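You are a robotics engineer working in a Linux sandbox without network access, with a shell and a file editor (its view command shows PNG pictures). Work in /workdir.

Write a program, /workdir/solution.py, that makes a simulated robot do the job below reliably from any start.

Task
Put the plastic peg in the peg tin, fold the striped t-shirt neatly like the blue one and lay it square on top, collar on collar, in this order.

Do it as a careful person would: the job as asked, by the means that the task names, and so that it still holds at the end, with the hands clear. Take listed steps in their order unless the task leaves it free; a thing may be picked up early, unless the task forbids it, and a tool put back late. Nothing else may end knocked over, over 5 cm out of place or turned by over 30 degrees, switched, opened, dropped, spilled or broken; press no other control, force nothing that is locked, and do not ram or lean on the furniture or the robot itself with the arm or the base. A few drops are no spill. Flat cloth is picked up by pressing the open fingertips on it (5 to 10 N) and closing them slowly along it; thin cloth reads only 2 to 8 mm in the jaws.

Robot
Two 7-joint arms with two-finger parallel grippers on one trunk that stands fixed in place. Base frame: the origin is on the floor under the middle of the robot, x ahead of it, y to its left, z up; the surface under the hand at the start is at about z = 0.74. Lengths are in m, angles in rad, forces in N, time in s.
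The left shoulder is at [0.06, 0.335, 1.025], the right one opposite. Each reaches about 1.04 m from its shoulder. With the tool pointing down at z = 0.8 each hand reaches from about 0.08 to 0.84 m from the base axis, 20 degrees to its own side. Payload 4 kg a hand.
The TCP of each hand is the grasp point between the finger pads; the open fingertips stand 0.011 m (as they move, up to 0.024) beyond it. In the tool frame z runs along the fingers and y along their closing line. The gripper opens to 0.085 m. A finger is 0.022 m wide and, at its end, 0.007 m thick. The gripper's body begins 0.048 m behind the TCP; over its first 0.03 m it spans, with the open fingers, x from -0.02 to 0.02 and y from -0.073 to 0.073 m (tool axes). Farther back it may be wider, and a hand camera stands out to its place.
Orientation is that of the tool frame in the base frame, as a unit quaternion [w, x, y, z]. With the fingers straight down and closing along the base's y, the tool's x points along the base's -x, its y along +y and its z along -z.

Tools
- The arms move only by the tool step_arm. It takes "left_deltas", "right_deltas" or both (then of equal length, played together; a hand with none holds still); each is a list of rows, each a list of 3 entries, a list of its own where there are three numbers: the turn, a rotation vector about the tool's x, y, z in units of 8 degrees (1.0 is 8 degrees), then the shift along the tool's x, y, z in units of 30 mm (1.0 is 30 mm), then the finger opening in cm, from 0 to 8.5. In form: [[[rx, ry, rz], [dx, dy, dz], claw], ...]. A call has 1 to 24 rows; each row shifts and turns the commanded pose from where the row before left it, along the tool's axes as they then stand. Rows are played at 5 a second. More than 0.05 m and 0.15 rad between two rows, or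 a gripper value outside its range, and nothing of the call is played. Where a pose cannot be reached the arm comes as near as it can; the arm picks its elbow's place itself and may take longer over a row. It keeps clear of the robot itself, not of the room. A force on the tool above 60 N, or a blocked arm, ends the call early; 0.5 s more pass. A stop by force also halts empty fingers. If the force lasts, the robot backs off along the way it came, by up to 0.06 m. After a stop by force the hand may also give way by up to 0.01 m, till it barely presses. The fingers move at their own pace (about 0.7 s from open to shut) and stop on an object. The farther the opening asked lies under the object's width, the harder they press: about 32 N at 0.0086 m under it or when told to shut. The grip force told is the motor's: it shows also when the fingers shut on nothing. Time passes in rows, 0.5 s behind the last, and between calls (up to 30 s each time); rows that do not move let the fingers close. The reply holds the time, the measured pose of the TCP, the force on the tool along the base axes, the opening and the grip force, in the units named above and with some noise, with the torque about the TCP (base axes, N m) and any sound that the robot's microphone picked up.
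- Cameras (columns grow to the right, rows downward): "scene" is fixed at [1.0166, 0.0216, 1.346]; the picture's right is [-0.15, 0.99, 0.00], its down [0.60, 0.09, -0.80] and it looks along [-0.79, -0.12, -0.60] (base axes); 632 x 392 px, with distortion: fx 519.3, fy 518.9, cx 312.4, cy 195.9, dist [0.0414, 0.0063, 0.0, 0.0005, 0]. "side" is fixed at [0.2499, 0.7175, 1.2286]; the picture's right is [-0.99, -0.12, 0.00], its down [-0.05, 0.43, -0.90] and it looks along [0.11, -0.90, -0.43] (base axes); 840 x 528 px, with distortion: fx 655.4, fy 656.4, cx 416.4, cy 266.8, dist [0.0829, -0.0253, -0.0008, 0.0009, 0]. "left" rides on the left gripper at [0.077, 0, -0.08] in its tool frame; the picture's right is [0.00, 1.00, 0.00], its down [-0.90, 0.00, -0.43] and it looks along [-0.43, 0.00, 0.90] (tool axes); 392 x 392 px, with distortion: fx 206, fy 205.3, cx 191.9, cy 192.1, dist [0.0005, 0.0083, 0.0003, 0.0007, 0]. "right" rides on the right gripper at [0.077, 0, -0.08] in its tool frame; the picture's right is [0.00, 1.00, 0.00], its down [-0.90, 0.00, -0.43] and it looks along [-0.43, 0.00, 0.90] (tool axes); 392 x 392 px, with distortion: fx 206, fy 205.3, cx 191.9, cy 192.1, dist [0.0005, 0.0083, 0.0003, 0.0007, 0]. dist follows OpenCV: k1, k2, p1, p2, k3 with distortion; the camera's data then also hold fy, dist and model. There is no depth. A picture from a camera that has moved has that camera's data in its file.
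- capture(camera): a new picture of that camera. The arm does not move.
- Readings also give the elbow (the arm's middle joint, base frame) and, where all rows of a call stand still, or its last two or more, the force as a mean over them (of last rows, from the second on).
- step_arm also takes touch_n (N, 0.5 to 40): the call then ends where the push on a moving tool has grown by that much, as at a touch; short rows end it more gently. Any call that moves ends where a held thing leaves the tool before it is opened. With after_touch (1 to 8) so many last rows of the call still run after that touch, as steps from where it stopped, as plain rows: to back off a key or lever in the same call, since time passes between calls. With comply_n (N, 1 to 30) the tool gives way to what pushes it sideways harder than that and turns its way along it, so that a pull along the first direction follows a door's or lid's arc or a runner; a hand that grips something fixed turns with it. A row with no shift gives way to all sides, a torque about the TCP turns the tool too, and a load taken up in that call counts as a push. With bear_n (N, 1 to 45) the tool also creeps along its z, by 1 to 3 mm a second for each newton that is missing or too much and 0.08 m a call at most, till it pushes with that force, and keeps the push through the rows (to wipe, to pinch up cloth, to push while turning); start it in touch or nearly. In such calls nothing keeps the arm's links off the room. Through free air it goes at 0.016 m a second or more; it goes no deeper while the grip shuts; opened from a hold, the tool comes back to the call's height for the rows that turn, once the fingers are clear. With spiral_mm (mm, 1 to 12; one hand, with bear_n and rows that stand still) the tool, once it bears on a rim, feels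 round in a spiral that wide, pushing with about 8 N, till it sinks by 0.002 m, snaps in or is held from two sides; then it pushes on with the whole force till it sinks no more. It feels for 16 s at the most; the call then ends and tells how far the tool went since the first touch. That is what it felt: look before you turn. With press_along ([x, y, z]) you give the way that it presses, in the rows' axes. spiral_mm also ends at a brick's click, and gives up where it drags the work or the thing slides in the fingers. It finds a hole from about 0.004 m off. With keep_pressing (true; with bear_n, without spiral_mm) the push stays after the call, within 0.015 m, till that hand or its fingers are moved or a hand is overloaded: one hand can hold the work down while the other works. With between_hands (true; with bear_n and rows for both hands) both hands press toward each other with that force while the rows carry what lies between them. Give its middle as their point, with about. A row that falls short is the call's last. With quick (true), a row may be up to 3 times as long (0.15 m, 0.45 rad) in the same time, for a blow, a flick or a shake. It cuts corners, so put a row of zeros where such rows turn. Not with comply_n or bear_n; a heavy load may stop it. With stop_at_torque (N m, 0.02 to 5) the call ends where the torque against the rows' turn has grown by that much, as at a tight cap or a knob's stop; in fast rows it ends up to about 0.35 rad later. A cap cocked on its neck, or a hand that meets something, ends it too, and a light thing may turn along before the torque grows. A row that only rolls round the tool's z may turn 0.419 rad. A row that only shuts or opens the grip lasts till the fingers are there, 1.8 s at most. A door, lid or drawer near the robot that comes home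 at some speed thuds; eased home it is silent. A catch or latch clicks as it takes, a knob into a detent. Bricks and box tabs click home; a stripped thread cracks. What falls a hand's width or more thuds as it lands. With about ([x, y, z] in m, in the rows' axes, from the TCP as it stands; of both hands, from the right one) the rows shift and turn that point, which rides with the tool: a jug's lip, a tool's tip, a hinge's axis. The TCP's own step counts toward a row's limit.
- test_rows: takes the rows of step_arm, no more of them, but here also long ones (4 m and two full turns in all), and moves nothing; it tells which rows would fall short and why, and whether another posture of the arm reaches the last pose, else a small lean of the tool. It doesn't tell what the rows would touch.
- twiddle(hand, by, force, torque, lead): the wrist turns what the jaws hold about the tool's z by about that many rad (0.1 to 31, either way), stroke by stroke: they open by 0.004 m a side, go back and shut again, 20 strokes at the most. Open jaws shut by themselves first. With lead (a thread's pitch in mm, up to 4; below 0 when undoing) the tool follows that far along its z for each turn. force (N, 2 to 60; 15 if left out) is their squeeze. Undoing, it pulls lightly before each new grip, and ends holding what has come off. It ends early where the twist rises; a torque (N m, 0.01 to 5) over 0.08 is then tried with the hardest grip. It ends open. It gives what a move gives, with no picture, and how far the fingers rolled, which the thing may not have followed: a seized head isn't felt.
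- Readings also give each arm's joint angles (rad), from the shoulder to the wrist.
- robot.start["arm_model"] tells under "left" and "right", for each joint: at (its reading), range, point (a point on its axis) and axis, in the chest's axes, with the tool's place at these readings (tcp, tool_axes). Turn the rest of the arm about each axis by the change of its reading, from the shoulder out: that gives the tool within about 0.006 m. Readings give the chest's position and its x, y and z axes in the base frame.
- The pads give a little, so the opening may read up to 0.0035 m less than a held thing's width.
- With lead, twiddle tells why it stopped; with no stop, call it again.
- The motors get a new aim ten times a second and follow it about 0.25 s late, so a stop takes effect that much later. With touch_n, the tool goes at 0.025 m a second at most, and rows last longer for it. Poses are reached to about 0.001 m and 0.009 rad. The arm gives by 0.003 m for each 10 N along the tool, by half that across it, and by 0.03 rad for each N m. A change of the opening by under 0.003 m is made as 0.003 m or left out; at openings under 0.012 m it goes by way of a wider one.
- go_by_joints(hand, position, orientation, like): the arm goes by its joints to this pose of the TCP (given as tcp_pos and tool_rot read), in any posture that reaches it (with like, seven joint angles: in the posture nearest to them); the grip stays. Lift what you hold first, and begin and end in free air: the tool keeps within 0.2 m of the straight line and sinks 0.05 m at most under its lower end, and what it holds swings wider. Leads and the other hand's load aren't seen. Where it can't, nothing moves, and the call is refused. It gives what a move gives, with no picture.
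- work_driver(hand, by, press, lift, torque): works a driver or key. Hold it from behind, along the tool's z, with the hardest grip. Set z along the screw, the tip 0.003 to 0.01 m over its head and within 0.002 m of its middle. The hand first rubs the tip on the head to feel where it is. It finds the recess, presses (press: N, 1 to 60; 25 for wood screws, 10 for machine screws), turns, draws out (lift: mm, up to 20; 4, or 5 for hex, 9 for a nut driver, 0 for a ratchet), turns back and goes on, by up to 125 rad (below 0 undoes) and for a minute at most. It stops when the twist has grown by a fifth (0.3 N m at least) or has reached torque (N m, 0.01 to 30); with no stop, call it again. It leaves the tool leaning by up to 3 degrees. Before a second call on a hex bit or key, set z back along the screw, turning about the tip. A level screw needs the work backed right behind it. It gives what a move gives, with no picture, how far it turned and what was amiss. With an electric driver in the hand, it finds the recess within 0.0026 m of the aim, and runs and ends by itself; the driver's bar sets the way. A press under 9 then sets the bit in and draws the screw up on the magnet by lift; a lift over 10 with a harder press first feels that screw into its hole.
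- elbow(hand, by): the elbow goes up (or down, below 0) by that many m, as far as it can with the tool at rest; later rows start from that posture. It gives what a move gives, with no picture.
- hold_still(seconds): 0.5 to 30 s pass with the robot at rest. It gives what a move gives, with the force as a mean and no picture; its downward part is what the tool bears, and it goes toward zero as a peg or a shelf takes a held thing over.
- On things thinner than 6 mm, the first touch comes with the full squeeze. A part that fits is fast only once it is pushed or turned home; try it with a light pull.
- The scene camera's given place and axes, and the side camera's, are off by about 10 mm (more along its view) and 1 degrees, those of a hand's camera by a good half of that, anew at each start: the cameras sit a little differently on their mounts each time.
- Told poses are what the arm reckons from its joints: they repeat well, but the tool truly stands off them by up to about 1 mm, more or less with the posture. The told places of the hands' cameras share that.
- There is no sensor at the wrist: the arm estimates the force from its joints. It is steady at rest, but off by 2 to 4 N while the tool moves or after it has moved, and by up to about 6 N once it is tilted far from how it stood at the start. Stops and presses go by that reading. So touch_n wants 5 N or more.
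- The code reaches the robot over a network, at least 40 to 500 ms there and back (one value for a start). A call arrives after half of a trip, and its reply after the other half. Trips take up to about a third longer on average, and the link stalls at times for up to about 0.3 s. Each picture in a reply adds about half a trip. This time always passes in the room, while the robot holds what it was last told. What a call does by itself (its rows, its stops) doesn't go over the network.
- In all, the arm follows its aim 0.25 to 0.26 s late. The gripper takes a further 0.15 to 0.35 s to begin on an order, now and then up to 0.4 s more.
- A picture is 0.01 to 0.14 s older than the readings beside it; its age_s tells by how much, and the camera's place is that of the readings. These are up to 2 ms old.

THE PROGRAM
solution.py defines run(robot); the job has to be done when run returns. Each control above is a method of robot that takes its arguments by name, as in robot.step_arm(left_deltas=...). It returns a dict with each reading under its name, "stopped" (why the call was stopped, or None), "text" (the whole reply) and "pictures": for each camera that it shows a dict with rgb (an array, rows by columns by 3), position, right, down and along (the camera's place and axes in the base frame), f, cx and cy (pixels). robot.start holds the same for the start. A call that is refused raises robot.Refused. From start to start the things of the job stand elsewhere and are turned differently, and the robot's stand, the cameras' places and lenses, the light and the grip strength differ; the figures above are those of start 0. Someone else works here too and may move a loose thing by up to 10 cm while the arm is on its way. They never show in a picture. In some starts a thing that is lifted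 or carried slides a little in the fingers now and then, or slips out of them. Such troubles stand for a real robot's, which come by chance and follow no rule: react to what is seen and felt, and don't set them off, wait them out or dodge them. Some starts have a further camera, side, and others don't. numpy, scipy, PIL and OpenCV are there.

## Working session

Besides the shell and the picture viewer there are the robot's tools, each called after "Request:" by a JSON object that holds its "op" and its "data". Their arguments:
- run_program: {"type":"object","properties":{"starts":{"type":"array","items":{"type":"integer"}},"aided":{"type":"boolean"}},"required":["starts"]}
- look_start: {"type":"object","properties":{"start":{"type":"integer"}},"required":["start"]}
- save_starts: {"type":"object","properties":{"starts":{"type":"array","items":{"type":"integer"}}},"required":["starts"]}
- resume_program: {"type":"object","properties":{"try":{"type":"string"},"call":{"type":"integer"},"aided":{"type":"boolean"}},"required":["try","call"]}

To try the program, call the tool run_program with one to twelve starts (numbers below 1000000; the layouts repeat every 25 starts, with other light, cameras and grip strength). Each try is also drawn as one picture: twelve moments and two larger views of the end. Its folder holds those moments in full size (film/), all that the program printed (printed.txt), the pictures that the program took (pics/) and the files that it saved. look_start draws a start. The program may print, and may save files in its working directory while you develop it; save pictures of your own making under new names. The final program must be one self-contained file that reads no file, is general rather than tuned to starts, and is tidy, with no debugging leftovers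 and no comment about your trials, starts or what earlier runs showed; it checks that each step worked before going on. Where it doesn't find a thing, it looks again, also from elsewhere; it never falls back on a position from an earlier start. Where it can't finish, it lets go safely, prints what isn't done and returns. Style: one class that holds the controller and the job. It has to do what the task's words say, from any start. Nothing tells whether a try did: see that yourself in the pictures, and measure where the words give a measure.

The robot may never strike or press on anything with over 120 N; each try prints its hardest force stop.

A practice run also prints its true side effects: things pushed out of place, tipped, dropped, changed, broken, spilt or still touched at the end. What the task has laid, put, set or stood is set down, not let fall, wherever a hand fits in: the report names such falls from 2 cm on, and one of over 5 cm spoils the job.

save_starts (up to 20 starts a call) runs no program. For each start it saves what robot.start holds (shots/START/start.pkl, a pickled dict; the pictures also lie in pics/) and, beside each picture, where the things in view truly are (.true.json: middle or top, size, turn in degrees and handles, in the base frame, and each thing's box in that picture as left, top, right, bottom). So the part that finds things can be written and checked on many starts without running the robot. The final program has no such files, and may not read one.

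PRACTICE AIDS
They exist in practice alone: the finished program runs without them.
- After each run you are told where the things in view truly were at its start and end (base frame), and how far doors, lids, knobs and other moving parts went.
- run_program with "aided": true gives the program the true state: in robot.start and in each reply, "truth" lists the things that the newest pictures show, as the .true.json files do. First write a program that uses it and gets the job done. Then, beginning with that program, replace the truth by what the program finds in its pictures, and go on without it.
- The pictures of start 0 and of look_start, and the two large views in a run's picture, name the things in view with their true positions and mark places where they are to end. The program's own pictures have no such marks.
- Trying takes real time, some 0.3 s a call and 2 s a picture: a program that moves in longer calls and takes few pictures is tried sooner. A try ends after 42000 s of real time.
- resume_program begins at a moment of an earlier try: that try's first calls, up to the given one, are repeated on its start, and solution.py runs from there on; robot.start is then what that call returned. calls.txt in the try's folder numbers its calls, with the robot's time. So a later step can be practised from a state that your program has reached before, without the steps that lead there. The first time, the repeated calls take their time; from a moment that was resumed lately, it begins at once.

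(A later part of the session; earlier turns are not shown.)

```bash
cd /workdir; sed -n 1,420p solution.py
```

```text
"""Puts the peg in its tin, folds the striped t-shirt and lays it on the pile of folded ones.

The shirt stays face up: both hands pinch it on a fold line, lift it and lay it down so that the
flap goes underneath. Only the right hand reaches the pile, so that hand slides the pile up to the
shirt, the last fold is laid straight onto it, and the pile is slid back to its place.

Lengths are in m, angles in degrees, finger openings in cm. A pose on the table is (x, y, yaw); in
it, u runs ahead (towards a collar) and v to the left.
"""
from contextlib import contextmanager

import cv2
import numpy as np
from scipy.optimize import least_squares
from scipy.spatial import cKDTree
from scipy.spatial.transform import Rotation, Slerp

SIDES = {"left": 1, "right": -1}
SHOULDERS = {hand: np.array([0.06, 0.335 * side, 1.025]) for hand, side in SIDES.items()}
DOWN = np.diag([-1.0, 1.0, -1.0])
TIP = 0.024                          # from the TCP to the shut fingertips
WRIST = 0.3335                       # from the wrist's centre to the shut fingertips
NEAREST, FARTHEST = 0.27, 0.715      # the wrist's range from the shoulder
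CAMERA = np.array([0.077, 0, -0.104])  # from the shut fingertips, in the tool's axes
POSTURE = [-0.9, 0.27, -1.05, 1.9, 0.35, 0.77, -0.25]  # joint angles of a parked arm, elbow outward
OPEN = 8.5
TABLE = 0.74

# Left halves of outlines, from the near end to the neck: of the spread shirt and of a folded one.
BODY = np.array([(-0.220, 0.166), (0.043, 0.166), (0.027, 0.205), (0.121, 0.261), (0.189, 0.140)])
COLLAR = np.array([(0.222, 0.064), (0.231, 0.053), (0.220, 0.038), (0.214, 0.0)])
FOLDED = np.array([(-0.107, 0.074), (-0.085, 0.083), (0.0, 0.088), (0.082, 0.088), (0.098, 0.060),
                   (0.106, 0.049), (0.098, 0.028), (0.094, 0.0)])
HEM, TOP = BODY[0, 0], COLLAR[1, 0]
HALF_WIDTH, HALF_LENGTH = 0.0945, 0.1145  # of a folded shirt
PILE_HEIGHT = 0.042
PEG = (0.08, 0.018, 0.016)
TIN = (0.13, 0.11, 0.04)

# The side folds: each hand's (u, v) on the line. The lines close in towards the shoulders, which
# spread again when the shirt hangs.
SIDE_PINCHES = {"left": (0.173, 0.084), "right": (-0.193, 0.094)}
# The cross fold: the left hand's (u, v) on the line, and the u on the pile at which the fingers stop.
CROSS_PINCH = (0.004, 0.045)
CROSS_END = -0.092
CROSS_OPENING = 4.0
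PINCH_TILT, CARRY_TILT = 10, 24      # the fingers point inward; the more so, the less the side folds open

# Places to look at, in turn, till a thing is found.
PEG_VIEWS = [(0.48, 0.16), (0.38, 0.0), (0.36, 0.32), (0.62, 0.2)]
SHIRT_VIEWS = [(0.55, -0.16), (0.45, -0.32), (0.6, 0.02)]
PILE_VIEWS = [(0.52, -0.56), (0.42, -0.7), (0.6, -0.36)]


class Job:
    """The controller of the two arms, their eyes, and the job that they do."""

    def __init__(self, robot):
        self.robot = robot
        self.reply = robot.start
        self.claw = dict.fromkeys(SIDES, OPEN)
        self.mount = {hand: np.zeros(6) for hand in SIDES}
        self.doubted = np.zeros(2)  # where a thing last seemed to be missing
        self.pile = None            # the pile's pose as last known
        self.home = None            # its pose before it was slid
        self.cover = None           # its pose in that of the shirt that hides it

    # ---- geometry ----

    @staticmethod
    def heading(yaw):
        return np.array([np.cos(np.radians(yaw)), np.sin(np.radians(yaw))])

    @staticmethod
    def nearest_angle(angle, reference, period=360):
        return reference + (angle - reference + period / 2) % period - period / 2

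    def place(self, pose, points):
        """Where points (u, v) of a pose lie on the table."""
        c, s = self.heading(pose[2])
        return np.asarray(points) @ [[c, s], [-s, c]] + pose[:2]

    def local(self, pose, points):
        """Points of the table as (u, v) of a pose."""
        c, s = self.heading(pose[2])
        return (np.asarray(points) - pose[:2]) @ [[c, -s], [s, c]]

    @staticmethod
    def rectangle(size):
        return np.array([(-1, 1), (1, 1), (1, -1), (-1, -1)]) * size[:2] / 2

    @staticmethod
    def shirt_outline(left=None, right=None, bottom=HEM, collar=0.0):
        """Clockwise outline; a folded side is given by its distances at the bottom and the shoulder."""
        halves = []
        for side, fold in ((1, left), (-1, right)):
            flank = BODY
            if fold is not None:
                shoulder = np.interp(fold[1] - side * collar, [COLLAR[0, 1], BODY[-1, 1]],
                                     [COLLAR[0, 0], BODY[-1, 0]])
                flank = [(bottom, fold[0]), (shoulder, fold[1])]
            halves.append(np.vstack([flank, COLLAR + (0, side * collar)]) * (1, side))
        return np.vstack([halves[0], halves[1][-2::-1]])

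    # ---- arms ----

    @staticmethod
    def tool_axes(yaw, lean):
        """Fingers down and turned by yaw, then the tips swung out by the level vector lean."""
        swing = Rotation.from_rotvec(np.radians([lean[1], -lean[0], 0]))
        return (swing * Rotation.from_euler("z", yaw, degrees=True)).as_matrix() @ DOWN

    @staticmethod
    def aim(point, height, yaw, lean=(0, 0), claw=OPEN):
        """A waypoint of the shut fingertips, this high over the table."""
        return np.array([point[0], point[1], TABLE + height, yaw, lean[0], lean[1], claw], float)

    @staticmethod
    def shifted(waypoint, by=(0, 0), up=0.0, claw=None):
        moved = waypoint + [by[0], by[1], up, 0, 0, 0, 0]
        if claw is not None:
            moved[6] = claw
        return moved

    @staticmethod
    def bearing(hand, point):
        x, y = np.asarray(point)[:2] - SHOULDERS[hand][:2]
        return np.degrees(np.arctan2(y, x))

    @staticmethod
    def fingertips(claw):
        """How far the fingertips stand beyond the TCP at an opening."""
        return TIP - 0.013 * (claw / OPEN) ** 2.5

    def dip(self, yaw, lean, claw):
        """How far the fingers' lowest corner lies under a waypoint."""
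        corners = [(x, side * (claw / 200 + 0.007), self.fingertips(claw) - TIP)
                   for x in (-0.011, 0.011) for side in (-1, 1)]
        return -np.min(corners @ self.tool_axes(yaw, lean)[2])

    def pose(self, hand):
        axes = Rotation.from_quat(np.roll(self.reply[hand + "_tool_rot"], -1)).as_matrix()
        return self.reply[hand + "_tcp_pos"] + TIP * axes[:, 2], axes

    def here(self, hand):
        tip, axes = self.pose(hand)
        lean = axes[:2, 2] / max(np.linalg.norm(axes[:2, 2]), 1e-9)
        lean *= np.degrees(np.arccos(np.clip(-axes[2, 2], -1, 1)))
        turn = self.tool_axes(0, lean).T @ axes
        yaw = np.degrees(np.arctan2(turn[0, 1], turn[0, 0]))
        yaw = self.nearest_angle(yaw, 180 + self.bearing(hand, tip))
        return self.aim(tip, tip[2] - TABLE, yaw, lean, self.claw[hand])

    def gap(self, hand):
        return self.reply[hand + "_finger_gap"]

    def thickness(self, hand):
        """Of the cloth in the jaws, before it was squeezed."""
        return self.gap(hand) + 5e-5 * self.reply[hand + "_grasp_force"]

    def reachable_lean(self, hand, waypoint, along=None):
        """The waypoint's lean, changed along a heading by the least that brings the wrist in range."""
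        along = self.bearing(hand, waypoint) if along is None else along
        extra = np.arange(-45, 70, 0.1)
        leans = waypoint[4:6] + extra[:, None] * self.heading(along)
        size = np.radians(np.linalg.norm(leans, axis=1, keepdims=True))
        fingers = np.hstack([np.radians(leans) * np.sinc(size / np.pi), -np.cos(size)])
        span = np.linalg.norm(waypoint[:3] - WRIST * fingers - SHOULDERS[hand], axis=1)
        miss = np.maximum(0, np.maximum(NEAREST - span, span - FARTHEST))
        return leans[np.argmin(np.abs(extra) + 1e6 * miss)]

    def trace(self, routes, pace):
        """Row by row (tip, axes, claw) of each hand; the hands pass their waypoints together."""
        parts = 6
        tips, turns, claws, costs = {}, {}, {}, []
        for hand, route in routes.items():
            route = [self.here(hand), *route]
            dense = [a + (b - a) * k / parts for a, b in zip(route, route[1:]) for k in range(1, parts + 1)]
            tip, axes = self.pose(hand)
            tips[hand] = np.array([tip] + [w[:3] for w in dense])
            turns[hand] = Rotation.from_matrix(
                [axes] + [self.tool_axes(w[3], self.reachable_lean(hand, w)) for w in dense])
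            claws[hand] = np.repeat([w[6] for w in route[1:]], parts)
            costs.append(np.linalg.norm(np.diff(tips[hand], axis=0), axis=1) / pace)
            costs.append((turns[hand][:-1].inv() * turns[hand][1:]).magnitude() / 0.14)
        clock = np.r_[0, np.cumsum(np.maximum(np.max(costs, axis=0), 1 / parts))]
        times = np.linspace(0, clock[-1], int(np.ceil(clock[-1] - 1e-6)) + 1)[1:]
        return {hand: list(zip(np.column_stack([np.interp(times, clock, x) for x in tips[hand].T]),
                               Slerp(clock, turns[hand])(times).as_matrix(),
                               claws[hand][np.searchsorted(clock, times - 1e-6) - 1]))
                for hand in routes}

    def rows(self, hand, path):
        tip, axes = self.pose(hand)
        rows = []
        for next_tip, next_axes, claw in path:
            turn = Rotation.from_matrix(axes.T @ next_axes).as_rotvec() / np.radians(8)
            shift = axes.T @ (next_tip - tip - TIP * (next_axes - axes)[:, 2]) / 0.03
            rows.append([turn.round(4).tolist(), shift.round(4).tolist(), float(claw)])
            tip, axes = next_tip, next_axes
        return rows

    def move(self, routes, pace=0.044, **options):
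        """Takes the hands along their waypoints. Tells whether a touch (touch_n) ended the move."""
        paths = self.trace(routes, pace)
        count = len(next(iter(paths.values())))
        for call in np.array_split(np.arange(count), -(-count // 24)):
            parts = {hand: path[call[0]:call[-1] + 1] for hand, path in paths.items()}
            deltas = {hand + "_deltas": self.rows(hand, part) for hand, part in parts.items()}
            self.reply = self.robot.step_arm(**deltas, **options)
            self.claw.update({hand: part[-1][2] for hand, part in parts.items()})
            if self.reply["stopped"]:
                if "touch_n" in options:
                    return True
                raise RuntimeError(f"a move was stopped: {self.reply['stopped']}")
            for hand, part in parts.items():
                if "bear_n" not in options and np.linalg.norm(self.pose(hand)[0] - part[-1][0]) > 0.015:
                    raise RuntimeError(f"the {hand} arm fell short")
        return False

    def set_claw(self, hand, claw):
        self.move({hand: [self.shifted(self.here(hand), claw=claw)] * 2})

    def unwind_wrists(self):
        """Rolls both tools to the middle of the last joint's range and parks them."""
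        deltas = {}
        for hand in SIDES:
            model = self.robot.start["arm_model"][hand]
            sense = np.sign(np.dot(model["axis"][6], model["tool_axes"][2]))
            roll = -sense * np.degrees(self.reply[hand + "_joint angles"][6]) / 8
            deltas[hand + "_deltas"] = [[[0, 0, float(roll / 8)], [0, 0, 0], OPEN]] * 8
        self.reply = self.robot.step_arm(**deltas)
        self.move({hand: [self.parked(hand)] for hand in SIDES})

    def spread_elbow(self, hand):
        """Swings the elbow outward, so that one forearm can pass the other hand."""
        try:
            self.reply = self.robot.go_by_joints(hand=hand, position=list(self.reply[hand + "_tcp_pos"]),
                                                 orientation=list(self.reply[hand + "_tool_rot"]), like=POSTURE)
        except self.robot.Refused:
            self.reply = self.robot.elbow(hand=hand, by=0.3)

    def strayed(self, hand):
        """Whether the upper arm has gone over the top, from where it would run into a joint's limit."""
        joints = self.reply[hand + "_joint angles"]
        return joints[1] < 0 or abs(joints[2] - POSTURE[2]) > 0.9

    def parked(self, hand):
        return self.aim((0.50, 0.32) if hand == "left" else (0.50, -0.42), 0.24, 180, (20, 0))

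    def rise(self, hand):
        """A waypoint straight above the hand, clear of what lies on the table."""
        now = self.here(hand)
        return self.shifted(now, up=max(0, TABLE + 0.12 - now[2]))

    def viewpoint(self, hand, target, distance, yaw=180):
        """A waypoint from which the hand's camera sees the target, from as straight above as it can."""
        slant = 14
        sight = np.array([-np.sin(np.radians(slant)), 0, np.cos(np.radians(slant))])
        for extra in range(60):
            lean = slant * self.heading(yaw - 180) + extra * self.heading(self.bearing(hand, target))
            axes = self.tool_axes(yaw, lean)
            tip = [target[0], target[1], TABLE] - axes @ (distance * sight + CAMERA)
            if np.linalg.norm(tip - WRIST * axes[:, 2] - SHOULDERS[hand]) < FARTHEST - 0.025:
                break
        return self.aim(tip, tip[2] - TABLE, yaw, lean)

    def look(self, hand, target, distance, yaw=180):
        """Looks at a place with one hand's camera while the other hand keeps out of the way."""
        other = "left" if hand == "right" else "right"
        self.move({hand: [self.rise(hand), self.viewpoint(hand, target, distance, yaw)],
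                   other: [self.shifted(self.rise(other), (0, 0.03 * SIDES[other])), self.parked(other)]})
        for arm in filter(self.strayed, SIDES):
            self.spread_elbow(arm)
        return self.see(hand)

    def let_go(self):
        """Lowers what the hands hold till it rests, opens them and lifts them clear."""
        holding = {hand: self.here(hand) for hand in SIDES if self.claw[hand] < 2 and self.gap(hand) > 0.0012}
        if holding:
            self.move({hand: [self.aim(now, 0.01, now[3], now[4:6], now[6])] for hand, now in holding.items()},
                      pace=0.01, touch_n=8)
        claws = {hand: max(3.2, self.claw[hand]) for hand in SIDES}
        self.move({hand: [self.shifted(self.here(hand), claw=claw)] * 4 + [self.shifted(self.rise(hand), claw=claw)]
                   for hand, claw in claws.items()})

    @contextmanager
    def guarded(self):
        """Outlasts trouble in what it encloses: the trouble is told and the hands let go."""
        troubles = (RuntimeError, ValueError, self.robot.Refused)
        try:
            yield
        except troubles as trouble:
            print(f"Trouble: {trouble}.")
            try:
                self.let_go()
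            except troubles as further:
                print(f"Trouble in letting go: {further}.")

    # ---- eyes ----

    def see(self, hand):
        """A picture of the hand's camera, undistorted, enlarged and sorted by colour."""
        picture = self.robot.capture(camera=hand)["pictures"][hand]
        lens = np.array([[picture["f"], 0, picture["cx"]],
                         [0, picture.get("fy", picture["f"]), picture["cy"]], [0, 0, 1]])
        view = {"hand": hand, "lens": np.diag([2, 2, 1]) @ lens, "eye": np.array(picture["position"]),
                "axes": np.column_stack([picture["right"], picture["down"], picture["along"]])}
        rgb = cv2.GaussianBlur(np.asarray(picture["rgb"], np.float32), (0, 0), 0.7)
        maps = cv2.initUndistortRectifyMap(lens, np.array(picture.get("dist", np.zeros(5)), float), None,
                                           view["lens"], (2 * rgb.shape[1], 2 * rgb.shape[0]), cv2.CV_32FC1)
        rgb = cv2.remap(rgb, *maps, cv2.INTER_LINEAR, borderMode=cv2.BORDER_REPLICATE)
        view["masks"] = self.sort_colours(rgb, self.clear_of_gripper(view, rgb.shape[:2]))
        return view

    def clear_of_gripper(self, view, shape):
        tip, axes = self.pose(view["hand"])
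        half, end = self.gap(view["hand"]) / 2, self.fingertips(100 * self.gap(view["hand"]))
        finger = np.array([(0.012, half, end), (0.012, half + 0.01, end), (-0.012, half, end),
                           (0.022, half + 0.035, -0.033), (-0.03, 0.09, -0.048), (-0.03, half, -0.048)])
        palm = np.array([(x, y, -0.048) for x in (0.022, -0.04) for y in (-0.08, 0.08)])
        hidden = np.zeros(shape, np.uint8)
        for part in (finger, finger * (1, -1, 1), palm):
            rays = (tip + (part - (0, 0, TIP)) @ axes.T - view["eye"]) @ view["axes"] @ view["lens"].T
            cv2.fillConvexPoly(hidden, cv2.convexHull((rays[:, :2] / rays[:, 2:]).astype(np.int32)), 1)
        return cv2.dilate(hidden, np.ones((41, 41), np.uint8)) == 0

    @staticmethod
    def sort_colours(rgb, clear):
        """Masks by hue relative to the table's wood, which takes out the light and the camera's cast."""
        light = np.log(rgb + 6)
        tones = np.dstack([light[..., 0] - light[..., 1], light[..., 2] - light[..., 1], light[..., 1]])
        brown = clear & (tones[..., 0] > 0.08) & (tones[..., 0] < 0.5) & (tones[..., 1] < -0.22)
        if brown.any():
            tones -= np.median(tones[brown], axis=0)
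        red, blue, bright = np.moveaxis(tones, 2, 0)
        masks = {"wood": (np.abs(red) < 0.13) & (np.abs(blue) < 0.16) & (bright > -1.2),
                 "cloth": (red < -0.11) & (red > -0.42) & (blue > 0.16) & (bright > -0.9),
                 "blue": (red < -0.27) & (blue > 0.38) & (bright > -1.6),
                 "red": red > 0.27,
                 "green": (red < -0.33) & (blue < 0.2)}
        kernel = cv2.getStructuringElement(cv2.MORPH_ELLIPSE, (7, 7))
        for name, mask in masks.items():
            mask = cv2.morphologyEx((mask & clear).astype(np.uint8), cv2.MORPH_CLOSE, kernel)
            masks[name] = cv2.morphologyEx(mask, cv2.MORPH_OPEN, kernel)
        deep_blue = cv2.blur(((red < -0.42) & (blue > 0.6)).astype(np.float32), (25, 25)) > 0.7
        masks["blue"] &= cv2.dilate(deep_blue.astype(np.uint8), np.ones((31, 31), np.uint8))
        masks["cloth"] = cv2.morphologyEx(masks["cloth"] & ~masks["blue"], cv2.MORPH_OPEN, kernel)
        return masks

    def homography(self, view, height, mount=None):
        """From (x, y) at a height over the table to pixels; mount corrects the camera's seat."""
        mount = self.mount[view["hand"]] if mount is None else mount
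        eye = view["eye"] + view["axes"] @ mount[:3]
        axes = view["axes"] @ Rotation.from_rotvec(mount[3:]).as_matrix()
        return view["lens"] @ axes.T @ np.column_stack([(1, 0, 0), (0, 1, 0), (0, 0, TABLE + height) - eye])

    @staticmethod
    def border(view, colour):
        """Pixel pairs, on the edge and just outside it, where the colour meets another known one."""
        mask = view["masks"][colour]
        others = np.any([m for name, m in view["masks"].items() if name != colour], axis=0) & (mask == 0)
        contours = cv2.findContours(mask, cv2.RETR_EXTERNAL, cv2.CHAIN_APPROX_NONE)[0]
        edge = np.vstack([np.zeros((0, 2), int)] + [c[::3, 0] for c in contours if len(c) > 40])
        slope = np.dstack(np.gradient(cv2.GaussianBlur(mask.astype(np.float32), (0, 0), 3))[::-1])
        slope = slope[edge[:, 1], edge[:, 0]]
        outside = edge - 7 * slope / (np.linalg.norm(slope, axis=1, keepdims=True) + 1e-9)
        columns, rows = np.clip(outside.round().astype(int), 0, np.array(mask.shape[::-1]) - 1).T
        return np.stack([edge, outside], axis=1)[others[rows, columns]]

    def misfit(self, pairs, homography, pose, outline):
        """The edge points in the pose, and how far each lies outside the outline's side that faces its way."""
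        rays = np.dstack([pairs, np.ones(pairs.shape[:2])]) @ np.linalg.inv(homography).T
        points, outside = np.moveaxis(self.local(pose, rays[..., :2] / rays[..., 2:]), 1, 0)
        facing = (outside - points) / (np.linalg.norm(outside - points, axis=1, keepdims=True) + 1e-9)
        sides = np.roll(outline, -1, axis=0) - outline
        lengths = np.linalg.norm(sides, axis=1) + 1e-9
        normals = sides[:, ::-1] * (-1, 1) / lengths[:, None]
        offsets = points[:, None] - outline
        offsets -= np.clip(np.sum(offsets * sides, axis=2) / lengths ** 2, 0, 1)[..., None] * sides
        distances = np.linalg.norm(offsets, axis=2)
        best = np.arange(len(points)), np.argmin(distances + (facing @ normals.T < 0.3), axis=1)
        return points, distances[best] * np.sign(np.sum(offsets * normals, axis=2)[best])

    def search(self, view, colour, outline, height, yaws, around, radius):
        """The rough pose at which the outline holds the most of the colour and has the least around it."""
        cell = 0.004
        extent = int(np.linalg.norm(outline, axis=1).max() / cell) + 7
        half = int(radius / cell) + extent
        grid = np.array([[cell, 0, around[0] - half * cell], [0, cell, around[1] - half * cell], [0, 0, 1]])
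        own, wood = (cv2.warpPerspective(view["masks"][name].astype(np.float32),
                                         self.homography(view, height) @ grid, (2 * half + 1,) * 2,
                                         flags=cv2.INTER_LINEAR | cv2.WARP_INVERSE_MAP)
                     for name in (colour, "wood"))
        best = (-np.inf, None)
        for yaw in yaws:
            inside = np.zeros((2 * extent + 1,) * 2, np.float32)
            cv2.fillPoly(inside, [(self.place([0, 0, yaw], outline) / cell + extent).round().astype(np.int32)], 1)
            ring = cv2.dilate(inside, np.ones((9, 9), np.uint8)) - inside
            score = cv2.matchTemplate(own, inside - ring, cv2.TM_CCORR)
            score -= cv2.matchTemplate(wood, inside, cv2.TM_CCORR)
            _, top, _, corner = cv2.minMaxLoc(score)
            if top > best[0]:
                best = (top, np.r_[(grid @ [corner[0] + extent, corner[1] + extent, 1])[:2], yaw])
        return best[1]

    def find(self, view, colour, shape, height, yaws, around, radius, sizes=()):
        """Fits the outline shape(*sizes) to a thing of that colour; None where there is no such thing.

        Gives its pose and outline, the share of that which was seen, how far the colour sticks out
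        of it (ragged), and how far the colour reaches to each side of the thing's middle line.
        """
        pairs, homography = self.border(view, colour), self.homography(view, height)
        if len(pairs) < 10:
            return None

        def residuals(x, near):
            return np.r_[self.misfit(near, homography, x[:3], shape(*x[3:]))[1], 0.1 * (x[3:] - sizes)]

        fit = np.r_[self.search(view, colour, shape(*sizes), height, yaws, around, radius), sizes]
```

```bash
cd /workdir; sed -n 420,860p solution.py
```

```text
        fit = np.r_[self.search(view, colour, shape(*sizes), height, yaws, around, radius), sizes]
        for scale in (0.012, 0.005, 0.002):
            near = pairs[np.abs(self.misfit(pairs, homography, fit[:3], shape(*fit[3:]))[1]) < 0.035]
            if len(near) < 10:
                return None
            fit = least_squares(residuals, fit, loss="cauchy", f_scale=scale, max_nfev=25, args=(near,),
                                x_scale=[1, 1, 300] + [1] * len(sizes)).x
        outline = shape(*fit[3:])
        points, outside = self.misfit(pairs, homography, fit[:3], outline)
        samples = np.vstack([np.linspace(a, b, int(np.linalg.norm(b - a) / 0.003) + 1)
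                             for a, b in zip(outline, np.roll(outline, -1, axis=0))])
        seen = np.mean(cKDTree(points).query(samples)[0] < 0.006 + 0.025 * np.abs(outline).max())
        if seen < 0.3:
            return None
        columns, rows = pairs[:, 0].astype(int).T
        blobs = cv2.connectedComponents(view["masks"][colour])[1][rows, columns]
        own = blobs == np.bincount(blobs, np.abs(outside) < 0.01).argmax()
        own &= points[:, 0] > outline[:, 0].min() + 0.02

        def farthest(distances):
            return np.sort(np.r_[np.zeros(5), distances[own]])[-5]

        return {"colour": colour, "height": height, "pose": fit[:3], "outline": outline, "seen": seen,
                "ragged": farthest(outside), "reach": {side: farthest(side * points[:, 1]) for side in (1, -1)}}

    def find_peg(self, view, around, radius):
        return self.find(view, "green", lambda: self.rectangle(PEG), PEG[2] / 2, range(0, 180, 10), around, radius)

    def find_tin(self, view, around, radius):
        return self.find(view, "red", lambda: self.rectangle(TIN), TIN[2], range(-90, 90, 6), around, radius)

    def find_pile(self, view, around, radius):
        outline = np.vstack([FOLDED, FOLDED[-2::-1] * (1, -1)])
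        return self.find(view, "blue", lambda: outline, PILE_HEIGHT - 0.006, range(-48, 49, 6), around, radius)

    def find_spread(self, view, around, radius):
        return self.find(view, "cloth", self.shirt_outline, 0.003, range(-40, 41, 4), around, radius)

    def find_tucked(self, view, around, radius):
        """The shirt with its left side folded; fitted: that fold's distance at hem and shoulder."""
        return self.find(view, "cloth", lambda low, high: self.shirt_outline((low, high)), 0.005,
                         range(-30, 31, 3), around, radius, (0.088, 0.088))

    def find_folded(self, view, around, radius, bottom=HEM, height=0.007):
        """The shirt with both sides folded; fitted: half widths below and above, bottom's u, collar's v."""
        def shape(low, high, end, collar):
            return self.shirt_outline((low, high), (low, high), end, collar)

        return self.find(view, "cloth", shape, height, range(-42, 43, 3), around, radius, (0.088, 0.088, bottom, 0.0))

    def find_shirt(self, view, around, radius):
        """The shirt on the table, with as many sides folded as fits it best."""
        fits = [finder(view, around, radius) for finder in (self.find_spread, self.find_tucked, self.find_folded)]
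        return max(filter(None, fits), key=lambda fit: fit["seen"] - 3 * fit["ragged"], default=None)

    def find_packet(self, view, around, radius):
        """The finished shirt on the pile."""
        return self.find_folded(view, around, radius, TOP - 2 * HALF_LENGTH, PILE_HEIGHT + 0.014)

    def seek(self, hand, finder, targets, distance, what):
        """Looks at the targets in turn, and straight at anything seen in part, till the thing is in plain view."""
        for target in targets:
            for enough in (0.7, 0.55):
                thing = finder(self.look(hand, target, distance), target, 0.26)
                if thing is None:
                    break
                if thing["seen"] > enough:
                    return thing
                target = self.place(thing["pose"], thing["outline"].mean(axis=0))
        raise RuntimeError(f"{what} is not to be seen")

    def sample(self, view, colour, points, height):
        """The colour's mask at points of the table, this high over it."""
        pixels = cv2.perspectiveTransform(points[None], self.homography(view, height))
        return cv2.remap(view["masks"][colour], pixels.astype(np.float32), None, cv2.INTER_NEAREST)[0]

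    def bare_area(self, view, thing):
        """How many square cm of bare table show well inside the outline at which a thing was found."""
        outline = thing["outline"].astype(np.float32)
        inner = [point for point in (np.argwhere(np.ones((61, 61))) / 100 - 0.3).tolist()
                 if cv2.pointPolygonTest(outline, point, True) > 0.015]
        return np.count_nonzero(self.sample(view, "wood", self.place(thing["pose"], inner), thing["height"]))

    def confirm(self, hands, thing, what):
        """Makes sure from close by that a thing is still there; one that was found again in place is trusted."""
        if np.linalg.norm(thing["pose"][:2] - self.doubted) > 0.01:
            if sum(self.bare_area(self.see(hand), thing) for hand in hands) > 15:
                self.doubted = thing["pose"][:2]
                raise RuntimeError(f"{what} seems to have been moved")

    def calibrate(self):
        """Finds how the hand cameras sit on their mounts, from views of the spread shirt."""
        pose = self.seek("right", self.find_spread, SHIRT_VIEWS, 0.48, "the spread shirt")["pose"]
        views = [self.look("right", pose, 0.44, yaw) for yaw in (270, 180, 90)]
        views.append(self.look("left", self.place(pose, (0, 0.15)), 0.42))
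        self.fit_mounts(views, pose)

    def fit_mounts(self, views, pose):
        outline, edges = self.shirt_outline(), []
        for view in views:
            pairs = self.border(view, "cloth")
            edges.append(pairs[np.abs(self.misfit(pairs, self.homography(view, 0.003), pose, outline)[1]) < 0.04])

        def residuals(x):
            mounts = dict(zip(SIDES, x[3:].reshape(2, 6)))
            misses = [self.misfit(edge, self.homography(view, 0.003, mounts[view["hand"]]), x[:3], outline)[1]
                      for view, edge in zip(views, edges)]
            return np.r_[0.002 * np.arcsinh(np.concatenate(misses) / 0.002),
                         x[3:] * np.tile((2, 2, 0.7, 1, 1, 1), 2)]

        fit = least_squares(residuals, np.r_[pose, np.zeros(12)], x_scale=[1, 1, 300] + [1] * 12, max_nfev=30).x
        self.mount = dict(zip(SIDES, fit[3:].reshape(2, 6)))

    # ---- the peg ----

    def holds_peg(self, view, tin):
        """Whether green shows inside the tin's rim and none over it; the peg's thin tails may not show."""
        cells = (np.argwhere(np.ones((101, 101))) - 50) * 0.002
        green = self.sample(view, "green", self.place(tin, cells), PEG[2]) > 0
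        beyond = np.max(np.abs(cells) - np.divide(TIN[:2], 2), axis=1)
        return np.sum(green & (beyond < 0)) > 30 and np.sum(green & (beyond > 0) & (beyond < 0.02)) < 5

    def stow_peg(self):
        """Gives the tin's pose once the peg is seen to lie in it."""
        places = PEG_VIEWS
        for attempts_left in range(7, -1, -1):
            tin = self.seek("left", self.find_tin, places, 0.40, "the tin")["pose"]
            if self.holds_peg(self.look("left", tin, 0.40), tin):
                return tin
            places = [tin[:2], *PEG_VIEWS]
            peg = self.seek("left", self.find_peg, places, 0.40, "the peg")["pose"]
            with self.guarded():
                if attempts_left and self.pick_peg(peg, tin):
                    self.set_peg_down(tin)
        raise RuntimeError("the peg would not go into the tin")

    def pick_peg(self, peg, tin):
        for _ in range(3):
            yaw = self.nearest_angle(peg[2], 180 + self.bearing("left", peg), 180)
            self.move({"left": [self.aim(peg, 0.09, yaw)]})
            close = self.find_peg(self.see("left"), peg, 0.12)
            if close is None:
                return False
            peg, before = close["pose"], peg
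            if np.linalg.norm(peg[:2] - before[:2]) < 0.02:
                break
        grasp = self.aim(peg, 0.004, self.nearest_angle(peg[2], yaw, 180), claw=4.2)
        self.move({"left": [self.shifted(grasp, up=0.046)] * 2})
        hindered = self.move({"left": [grasp]}, pace=0.01, touch_n=12)
        if not hindered:
            self.set_claw("left", 1.0)
            if 0.0115 < self.gap("left") < 0.017:
                return True
            hindered = self.gap("left") >= 0.017  # the tin's wall is in the grip too
            self.set_claw("left", grasp[6])
        if hindered:
            self.draw_peg_clear(grasp, tin)
        return False

    def draw_peg_clear(self, grasp, tin):
        """Draws the peg away from the tin's wall under the shut fingertips."""
        away = self.heading(grasp[3] + 90)
        away *= np.sign(np.dot(away, grasp[:2] - tin[:2]))
        top = self.shifted(grasp, 0.003 * away, up=PEG[2], claw=0)
        self.move({"left": [self.shifted(grasp, up=0.06)] + [self.shifted(top, up=0.04)] * 4})
        self.move({"left": [top]}, pace=0.01, touch_n=8)
        now = self.here("left")
        self.move({"left": [now] * 4 + [self.shifted(now, 0.03 * away)]}, pace=0.008, bear_n=7)

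    def set_peg_down(self, tin):
        """Carries the peg high enough to clear the rim even if it tilts, and sets it on the tin's floor."""
        carry, rest = TIN[2] + 0.05, 0.0095
        for _ in range(3):
            now, ahead = self.here("left"), self.bearing("left", tin)
            yaw = self.nearest_angle(tin[2], ahead + np.clip(now[3] - ahead, 135, 225), 180)
            self.move({"left": [self.aim(now, carry, now[3], claw=1.0), self.aim(tin, carry, yaw, claw=1.0)]},
                      pace=0.035)
            close = self.find_tin(self.see("left"), tin, 0.12)
            if close is None or close["seen"] < 0.45:
                raise RuntimeError("the tin is not to be seen under the hand")
            if np.linalg.norm(close["pose"][:2] - tin[:2]) > 0.012:
                tin = close["pose"]
                continue
            self.move({"left": [self.aim(tin, rest, yaw, claw=1.0)]}, pace=0.01, touch_n=8)
            if self.here("left")[2] < TABLE + rest + 0.015:
                self.set_claw("left", 3.2)
                return
        raise RuntimeError("the peg met something above the tin's floor")

    # ---- the shirt ----

    def pinch(self, shirt, spots, drift, thinnest):
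        """Presses the open fingertips on the cloth and closes them slowly, one of them staying put.

        A hand that has caught less than thinnest has missed a layer and pinches again, harder.
        """
        self.move({hand: [self.rise(hand), self.shifted(spot, up=0.07), self.shifted(spot, up=0.035)]
                   for hand, spot in spots.items()})
        self.confirm(SIDES, shirt, "the shirt")
        self.move({hand: [spot] * 2 for hand, spot in spots.items()})
        hands = list(spots)
        for force in (7, 9, 10):
            self.move({hand: [self.here(hand)] * 3 for hand in hands}, bear_n=force)
            opening = spots[hands[0]][6]
            claws = [*np.arange(opening - 0.4, 0.69, -0.4)] + [0] * 7
            self.move({hand: [self.shifted(self.here(hand), drift * (opening - claw) / 200, claw=claw)
                              for claw in claws] for hand in hands}, bear_n=force)
            hands = [hand for hand in hands if self.thickness(hand) < thinnest]
            if not hands or force == 10:
                break
            self.move({hand: [self.shifted(spots[hand], up=0.006)] * 4 + [spots[hand]] for hand in hands})
        self.check_hold()

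    def check_hold(self):
        if any(self.gap(hand) < 0.0012 for hand in SIDES):
            raise RuntimeError("a hand holds no cloth")

    def carry(self, routes, pace):
        """Moves the pinched cloth, and goes on after a stop if both hands still hold it."""
        try:
            self.move(routes, pace)
        except RuntimeError:
            self.check_hold()
            self.move({hand: route[-1:] for hand, route in routes.items()}, pace)
        self.check_hold()

    def release(self, outward, height):
        """Opens a little and strokes the pinched ridge over, outward, before the hands rise."""
        strokes = [(0.005, 0, 2.0)] + [(0.008, 0, 2.6)] * 3 + [(0.018, 0, 2.6), (0.028, 0, 2.6), (0.038, 0, 2.6),
                                                               (0.045, 0.02, 2.6), (0.05, 0.05, 2.6)]
        routes = {}
        for hand in SIDES:
            now = self.here(hand)
            level = height + max(0, self.dip(now[3], now[4:6], 2.6) - 0.004)
            routes[hand] = [self.aim(now[:2] + outward * way, level + up, now[3], now[4:6], claw)
                            for way, up, claw in strokes]
        self.move(routes)

    def fold_spot(self, hand, point, yaw, claw):
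        """A pinch with both fingertips level. The lean ahead keeps the camera high and the wrists apart."""
        least = 28 if hand == "left" else np.interp(point[0], (0.33, 0.42), (0, 15))
        for turn in (0, -10, -20, -30):
            spot = self.aim(point, 0, yaw + turn + 180, least * self.heading(yaw + turn), claw)
            farther = self.shifted(spot, (0, -0.015))
            spot[4:6] = self.reachable_lean(hand, farther, along=yaw + turn)
            if np.linalg.norm(spot[4:6]) < 38:
                break
        return self.shifted(spot, up=0.004 + self.dip(spot[3], spot[4:6], claw))

    def tuck(self, shirt, side, drag):
        """Folds one side of the shirt under, and draws the shirt that way by drag.

        The lift starts steeply, so that the flap does not sweep the other sleeve along.
        """
        opening, height, pose = 3.5, 0.165, shirt["pose"]
        outward = side * self.heading(pose[2] + 90)
        spots = {hand: self.fold_spot(hand, self.place(pose, (u, side * v)), pose[2], opening)
                 for hand, (u, v) in SIDE_PINCHES.items()}
        self.pinch(shirt, spots, -outward, 0.0034)
        run = height + (0.035 if drag > 0.04 else 0)

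        def routes(*stations):
            return {hand: [self.aim(spot[:2] + outward * (way - opening / 200), up, spot[3], spot[4:6], 0)
                           for way, up in stations] for hand, spot in spots.items()}

        try:
            self.carry(routes(((drag - run) / 4, 0.55 * height), *[(drag - run, height)] * 2), pace=0.035)
            self.carry(routes((drag - 0.1 * run, 0.1 * height + 0.003), (drag, 0.012)), pace=0.028)
        except RuntimeError as trouble:
            print(f"Trouble: {trouble}; laying down what is still held.")
            self.move(routes((drag, 0.012)), pace=0.028)
        self.release(outward, 0.010)

    def fold_sides(self, tin):
        """Gives the shirt once both sides are seen to be folded. The first fold also draws it left, to the tin."""
        limit = min(self.place(tin, self.rectangle(TIN))[:, 1].min() - 0.03, 0.07)
        places = SHIRT_VIEWS
        for attempts_left in range(6, -1, -1):
            shirt = self.seek("right", self.find_shirt, places, 0.47, "the shirt")
            loose = [side for side, reach in shirt["reach"].items() if reach > HALF_WIDTH + 0.045]
            if not loose:
                return shirt
            room = limit - self.place(shirt["pose"], (0, HALF_WIDTH))[1]
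            drag = np.clip(room, 0, 0.19) if loose[0] == 1 else 0
            places = [self.place(shirt["pose"], (0, drag)), *SHIRT_VIEWS]
            with self.guarded():
                if attempts_left:
                    self.tuck(shirt, loose[0], drag)
        raise RuntimeError("the shirt's sides would not fold")

    def fold_across(self, shirt):
        """Lifts the shirt by its cross fold and lays it on the pile, hem half underneath."""
        hang, run, (fold, spread) = 0.235, 0.27, CROSS_PINCH
        clear = PILE_HEIGHT + hang + 0.008

        def routes(pose, *stations, claw=0):
            return {hand: [self.aim(self.place(pose, (u, side * spread)), up, pose[2] + 180 + 90 * side,
                                    self.place((0, 0, pose[2]), (lean, -side * tilt)), claw)
                           for u, up, lean, tilt in stations] for hand, side in SIDES.items()}

        spots = routes(shirt["pose"], (fold, 0.01, 0, PINCH_TILT), claw=CROSS_OPENING)
        self.pinch(shirt, {hand: route[0] for hand, route in spots.items()}, self.heading(shirt["pose"][2]), 0.0058)
        self.carry(routes(shirt["pose"], (fold + 0.06, 0.05, 0, CARRY_TILT), (fold + 0.2, hang, 25, CARRY_TILT),
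                          (fold + 0.2, clear, 30, CARRY_TILT)), pace=0.04)
        self.carry(routes(self.pile, *[(CROSS_END + run, clear, 35, CARRY_TILT)] * 4), pace=0.028)
        self.carry(routes(self.pile, (CROSS_END + run - 0.008, PILE_HEIGHT + hang, 35, CARRY_TILT),
                          (CROSS_END + run / 2, PILE_HEIGHT + hang / 2, 30, CARRY_TILT),
                          (CROSS_END + 0.024, PILE_HEIGHT + 0.032, 25, PINCH_TILT),
                          (CROSS_END, PILE_HEIGHT + 0.02, 25, PINCH_TILT)), pace=0.03)
        self.release(-self.heading(self.pile[2]), PILE_HEIGHT + 0.018)

    def lay_on_pile(self, shirt):
        """Gives the finished shirt once it is seen on the pile; tries again while it still lies on the table."""
        for _ in range(3):
            self.fetch_pile(shirt["pose"])
            with self.guarded():
                self.fold_across(shirt)
            packet = self.find_packet(self.look("right", self.pile, 0.40), self.pile, 0.12)
            if packet and packet["seen"] > 0.7 and np.all(np.abs(self.corners(packet)) < 0.17):
                self.cover = np.r_[self.local(packet["pose"], self.pile[:2]), self.pile[2] - packet["pose"][2]]
                return packet
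            shirt = self.seek("right", self.find_folded, [shirt["pose"][:2], *SHIRT_VIEWS], 0.47, "the shirt")
            if shirt["ragged"] > 0.03 or shirt["outline"][0, 0] > HEM + 0.04:
                raise RuntimeError("the shirt has fallen out of its folds")
        raise RuntimeError("the shirt would not go onto the pile")

    def corners(self, packet):
        """The least and the greatest (u, v) of the finished shirt on the pile."""
        outline = self.local(self.pile, self.place(packet["pose"], packet["outline"]))
        return np.array([outline.min(axis=0), outline.max(axis=0)])

    def check_neat(self, packet):
        low, high = self.corners(packet) - np.outer((-1, 1), (HALF_LENGTH, HALF_WIDTH))
        edges, size = np.abs([low, high]).max(), np.abs(high - low).max()
        turn = abs(packet["pose"][2] - self.pile[2])
        print(f"The shirt is within {100 * size:.1f} cm of the pile's size, {100 * edges:.1f} cm of its edges and "
              f"{turn:.0f} degrees of square; {100 * packet['ragged']:.1f} cm stick out.")
        if max(edges, size) > 0.025 or turn > 10 or packet["ragged"] > 0.015:
            raise RuntimeError("the shirt does not lie neatly")

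    # ---- the pile ----

    def arc(self, start, side, length, slip, turn, steps):
        """Poses of the pile as it is pushed sideways, slip degrees off square, while it turns evenly."""
        yaws = start[2] + turn * (np.arange(steps) + 0.5) / steps
        strides = length / steps * self.heading(yaws + 90 * side + slip).T
        return start + np.column_stack([np.vstack([(0, 0), np.cumsum(strides, axis=0)]),
                                        np.linspace(0, turn, steps + 1)])

    def plan_slide(self, pile, goal, tolerance):
        """The side, length, slip and curvature (rad/m) of the steady push that ends nearest to the goal."""
        side = np.sign(self.local(pile, goal[:2])[1])

        def residuals(x):
            end = self.arc(pile, side, x[0], x[1], np.degrees(x[0] * x[2]), 8)[-1]
            return np.r_[(end - goal) / tolerance, x[1] / 15, x[2] / 1.0]

        return side, *least_squares(residuals, (0.2, 0, 0), bounds=((0, -17, -1.4), (0.6, 17, 1.4)),
                                    x_scale=(1, 200, 10)).x

    def slide(self, top, goal, tolerance, lean):
        """Pushes the pile, of which top was seen, by its lowest shirt with the edges of the open fingers."""
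        side, length, slip, curvature = self.plan_slide(self.pile, goal, tolerance)
        poses = self.arc(self.pile, side, length, slip, np.degrees(length * curvature), int(length / 0.04) + 1)
        along = side * (0.012 * curvature + HALF_WIDTH * np.tan(np.radians(slip)))
        across = HALF_WIDTH + np.dot(self.heading(lean), (0.011, -0.013))

        def beside(pose, gap=0.0, up=0.0):
            yaw, tilt = pose[2] + 90, side * lean * self.heading(pose[2] + 90)
            return self.aim(self.place(pose, (along, -side * (across + gap))),
                            up + 0.0035 + self.dip(yaw, tilt, OPEN), yaw, tilt)

        self.move({"right": [beside(self.pile, -0.11, 0.135)] * 2})
        self.confirm(["right"], top, "the pile")
        self.move({"right": [beside(self.pile, 0.03, 0.125), beside(self.pile, 0.03, 0.075)]})
        if self.move({"right": [beside(self.pile, 0.03)]}, pace=0.01, touch_n=12):
            raise RuntimeError("the fingers met something beside the pile")
        if self.home is None:
            self.home = self.pile
        self.move({"right": [beside(pose) for pose in poses]}, pace=0.02)
        self.move({"right": [beside(poses[-1], 0.025), beside(poses[-1], 0.03, 0.12)]})
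        self.pile = poses[-1]

    def see_pile(self):
        """Finds the pile anew and gives what lies on top of it."""
        places = PILE_VIEWS if self.pile is None else [self.pile[:2], *PILE_VIEWS]
        finder, offset = (self.find_pile, np.zeros(3)) if self.cover is None else (self.find_packet, self.cover)
        top = self.seek("right", finder, places, 0.40, "the pile")
        self.pile = np.r_[self.place(top["pose"], offset[:2]), top["pose"][2] + offset[2]]
        return top

    def fetch_pile(self, shirt):
        """Slides the pile up to the shirt, where both hands reach it."""
        goal = np.array([max(0.52, shirt[0] - 0.11), self.place(shirt, (0, -HALF_WIDTH))[1] - 0.145, -3])
        for attempts_left in range(4, -1, -1):
            top = self.see_pile()
            if self.pile[1] > goal[1] - 0.04:
                return
            with self.guarded():
                if attempts_left:
                    self.slide(top, goal, (0.03, 0.003, 12), 5)
        raise RuntimeError("the pile would not slide")

    def return_pile(self):
        for attempts_left in range(4, -1, -1):
            top = self.see_pile()
            if np.linalg.norm(self.pile[:2] - self.home[:2]) < 0.03 and abs(self.pile[2] - self.home[2]) < 20:
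                return
            with self.guarded():
                if attempts_left:
                    self.slide(top, self.home, (0.004, 0.004, 4), 16)
        raise RuntimeError("the pile would not slide back to its place")

    # ---- the job ----

    def work(self):
        undone = ["putting the peg in the tin", "folding the shirt and laying it neatly on the pile"]
        with self.guarded():
            self.unwind_wrists()
            for hand in SIDES:
                self.spread_elbow(hand)
            self.calibrate()
        with self.guarded():
            tin = self.stow_peg()
            undone.pop(0)
            self.check_neat(self.lay_on_pile(self.fold_sides(tin)))
            undone.pop(0)
        if self.home is not None:
            for step, what in ((self.return_pile, "sliding the pile back to its place"),
                               (self.stow_peg, "making sure that the peg is still in the tin")):
                undone.append(what)
                with self.guarded():
                    step()
                    undone.pop()
        print("Not done: " + "; ".join(undone) + "." if undone else "The job is done.")


def run(robot):
    Job(robot).work()
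```

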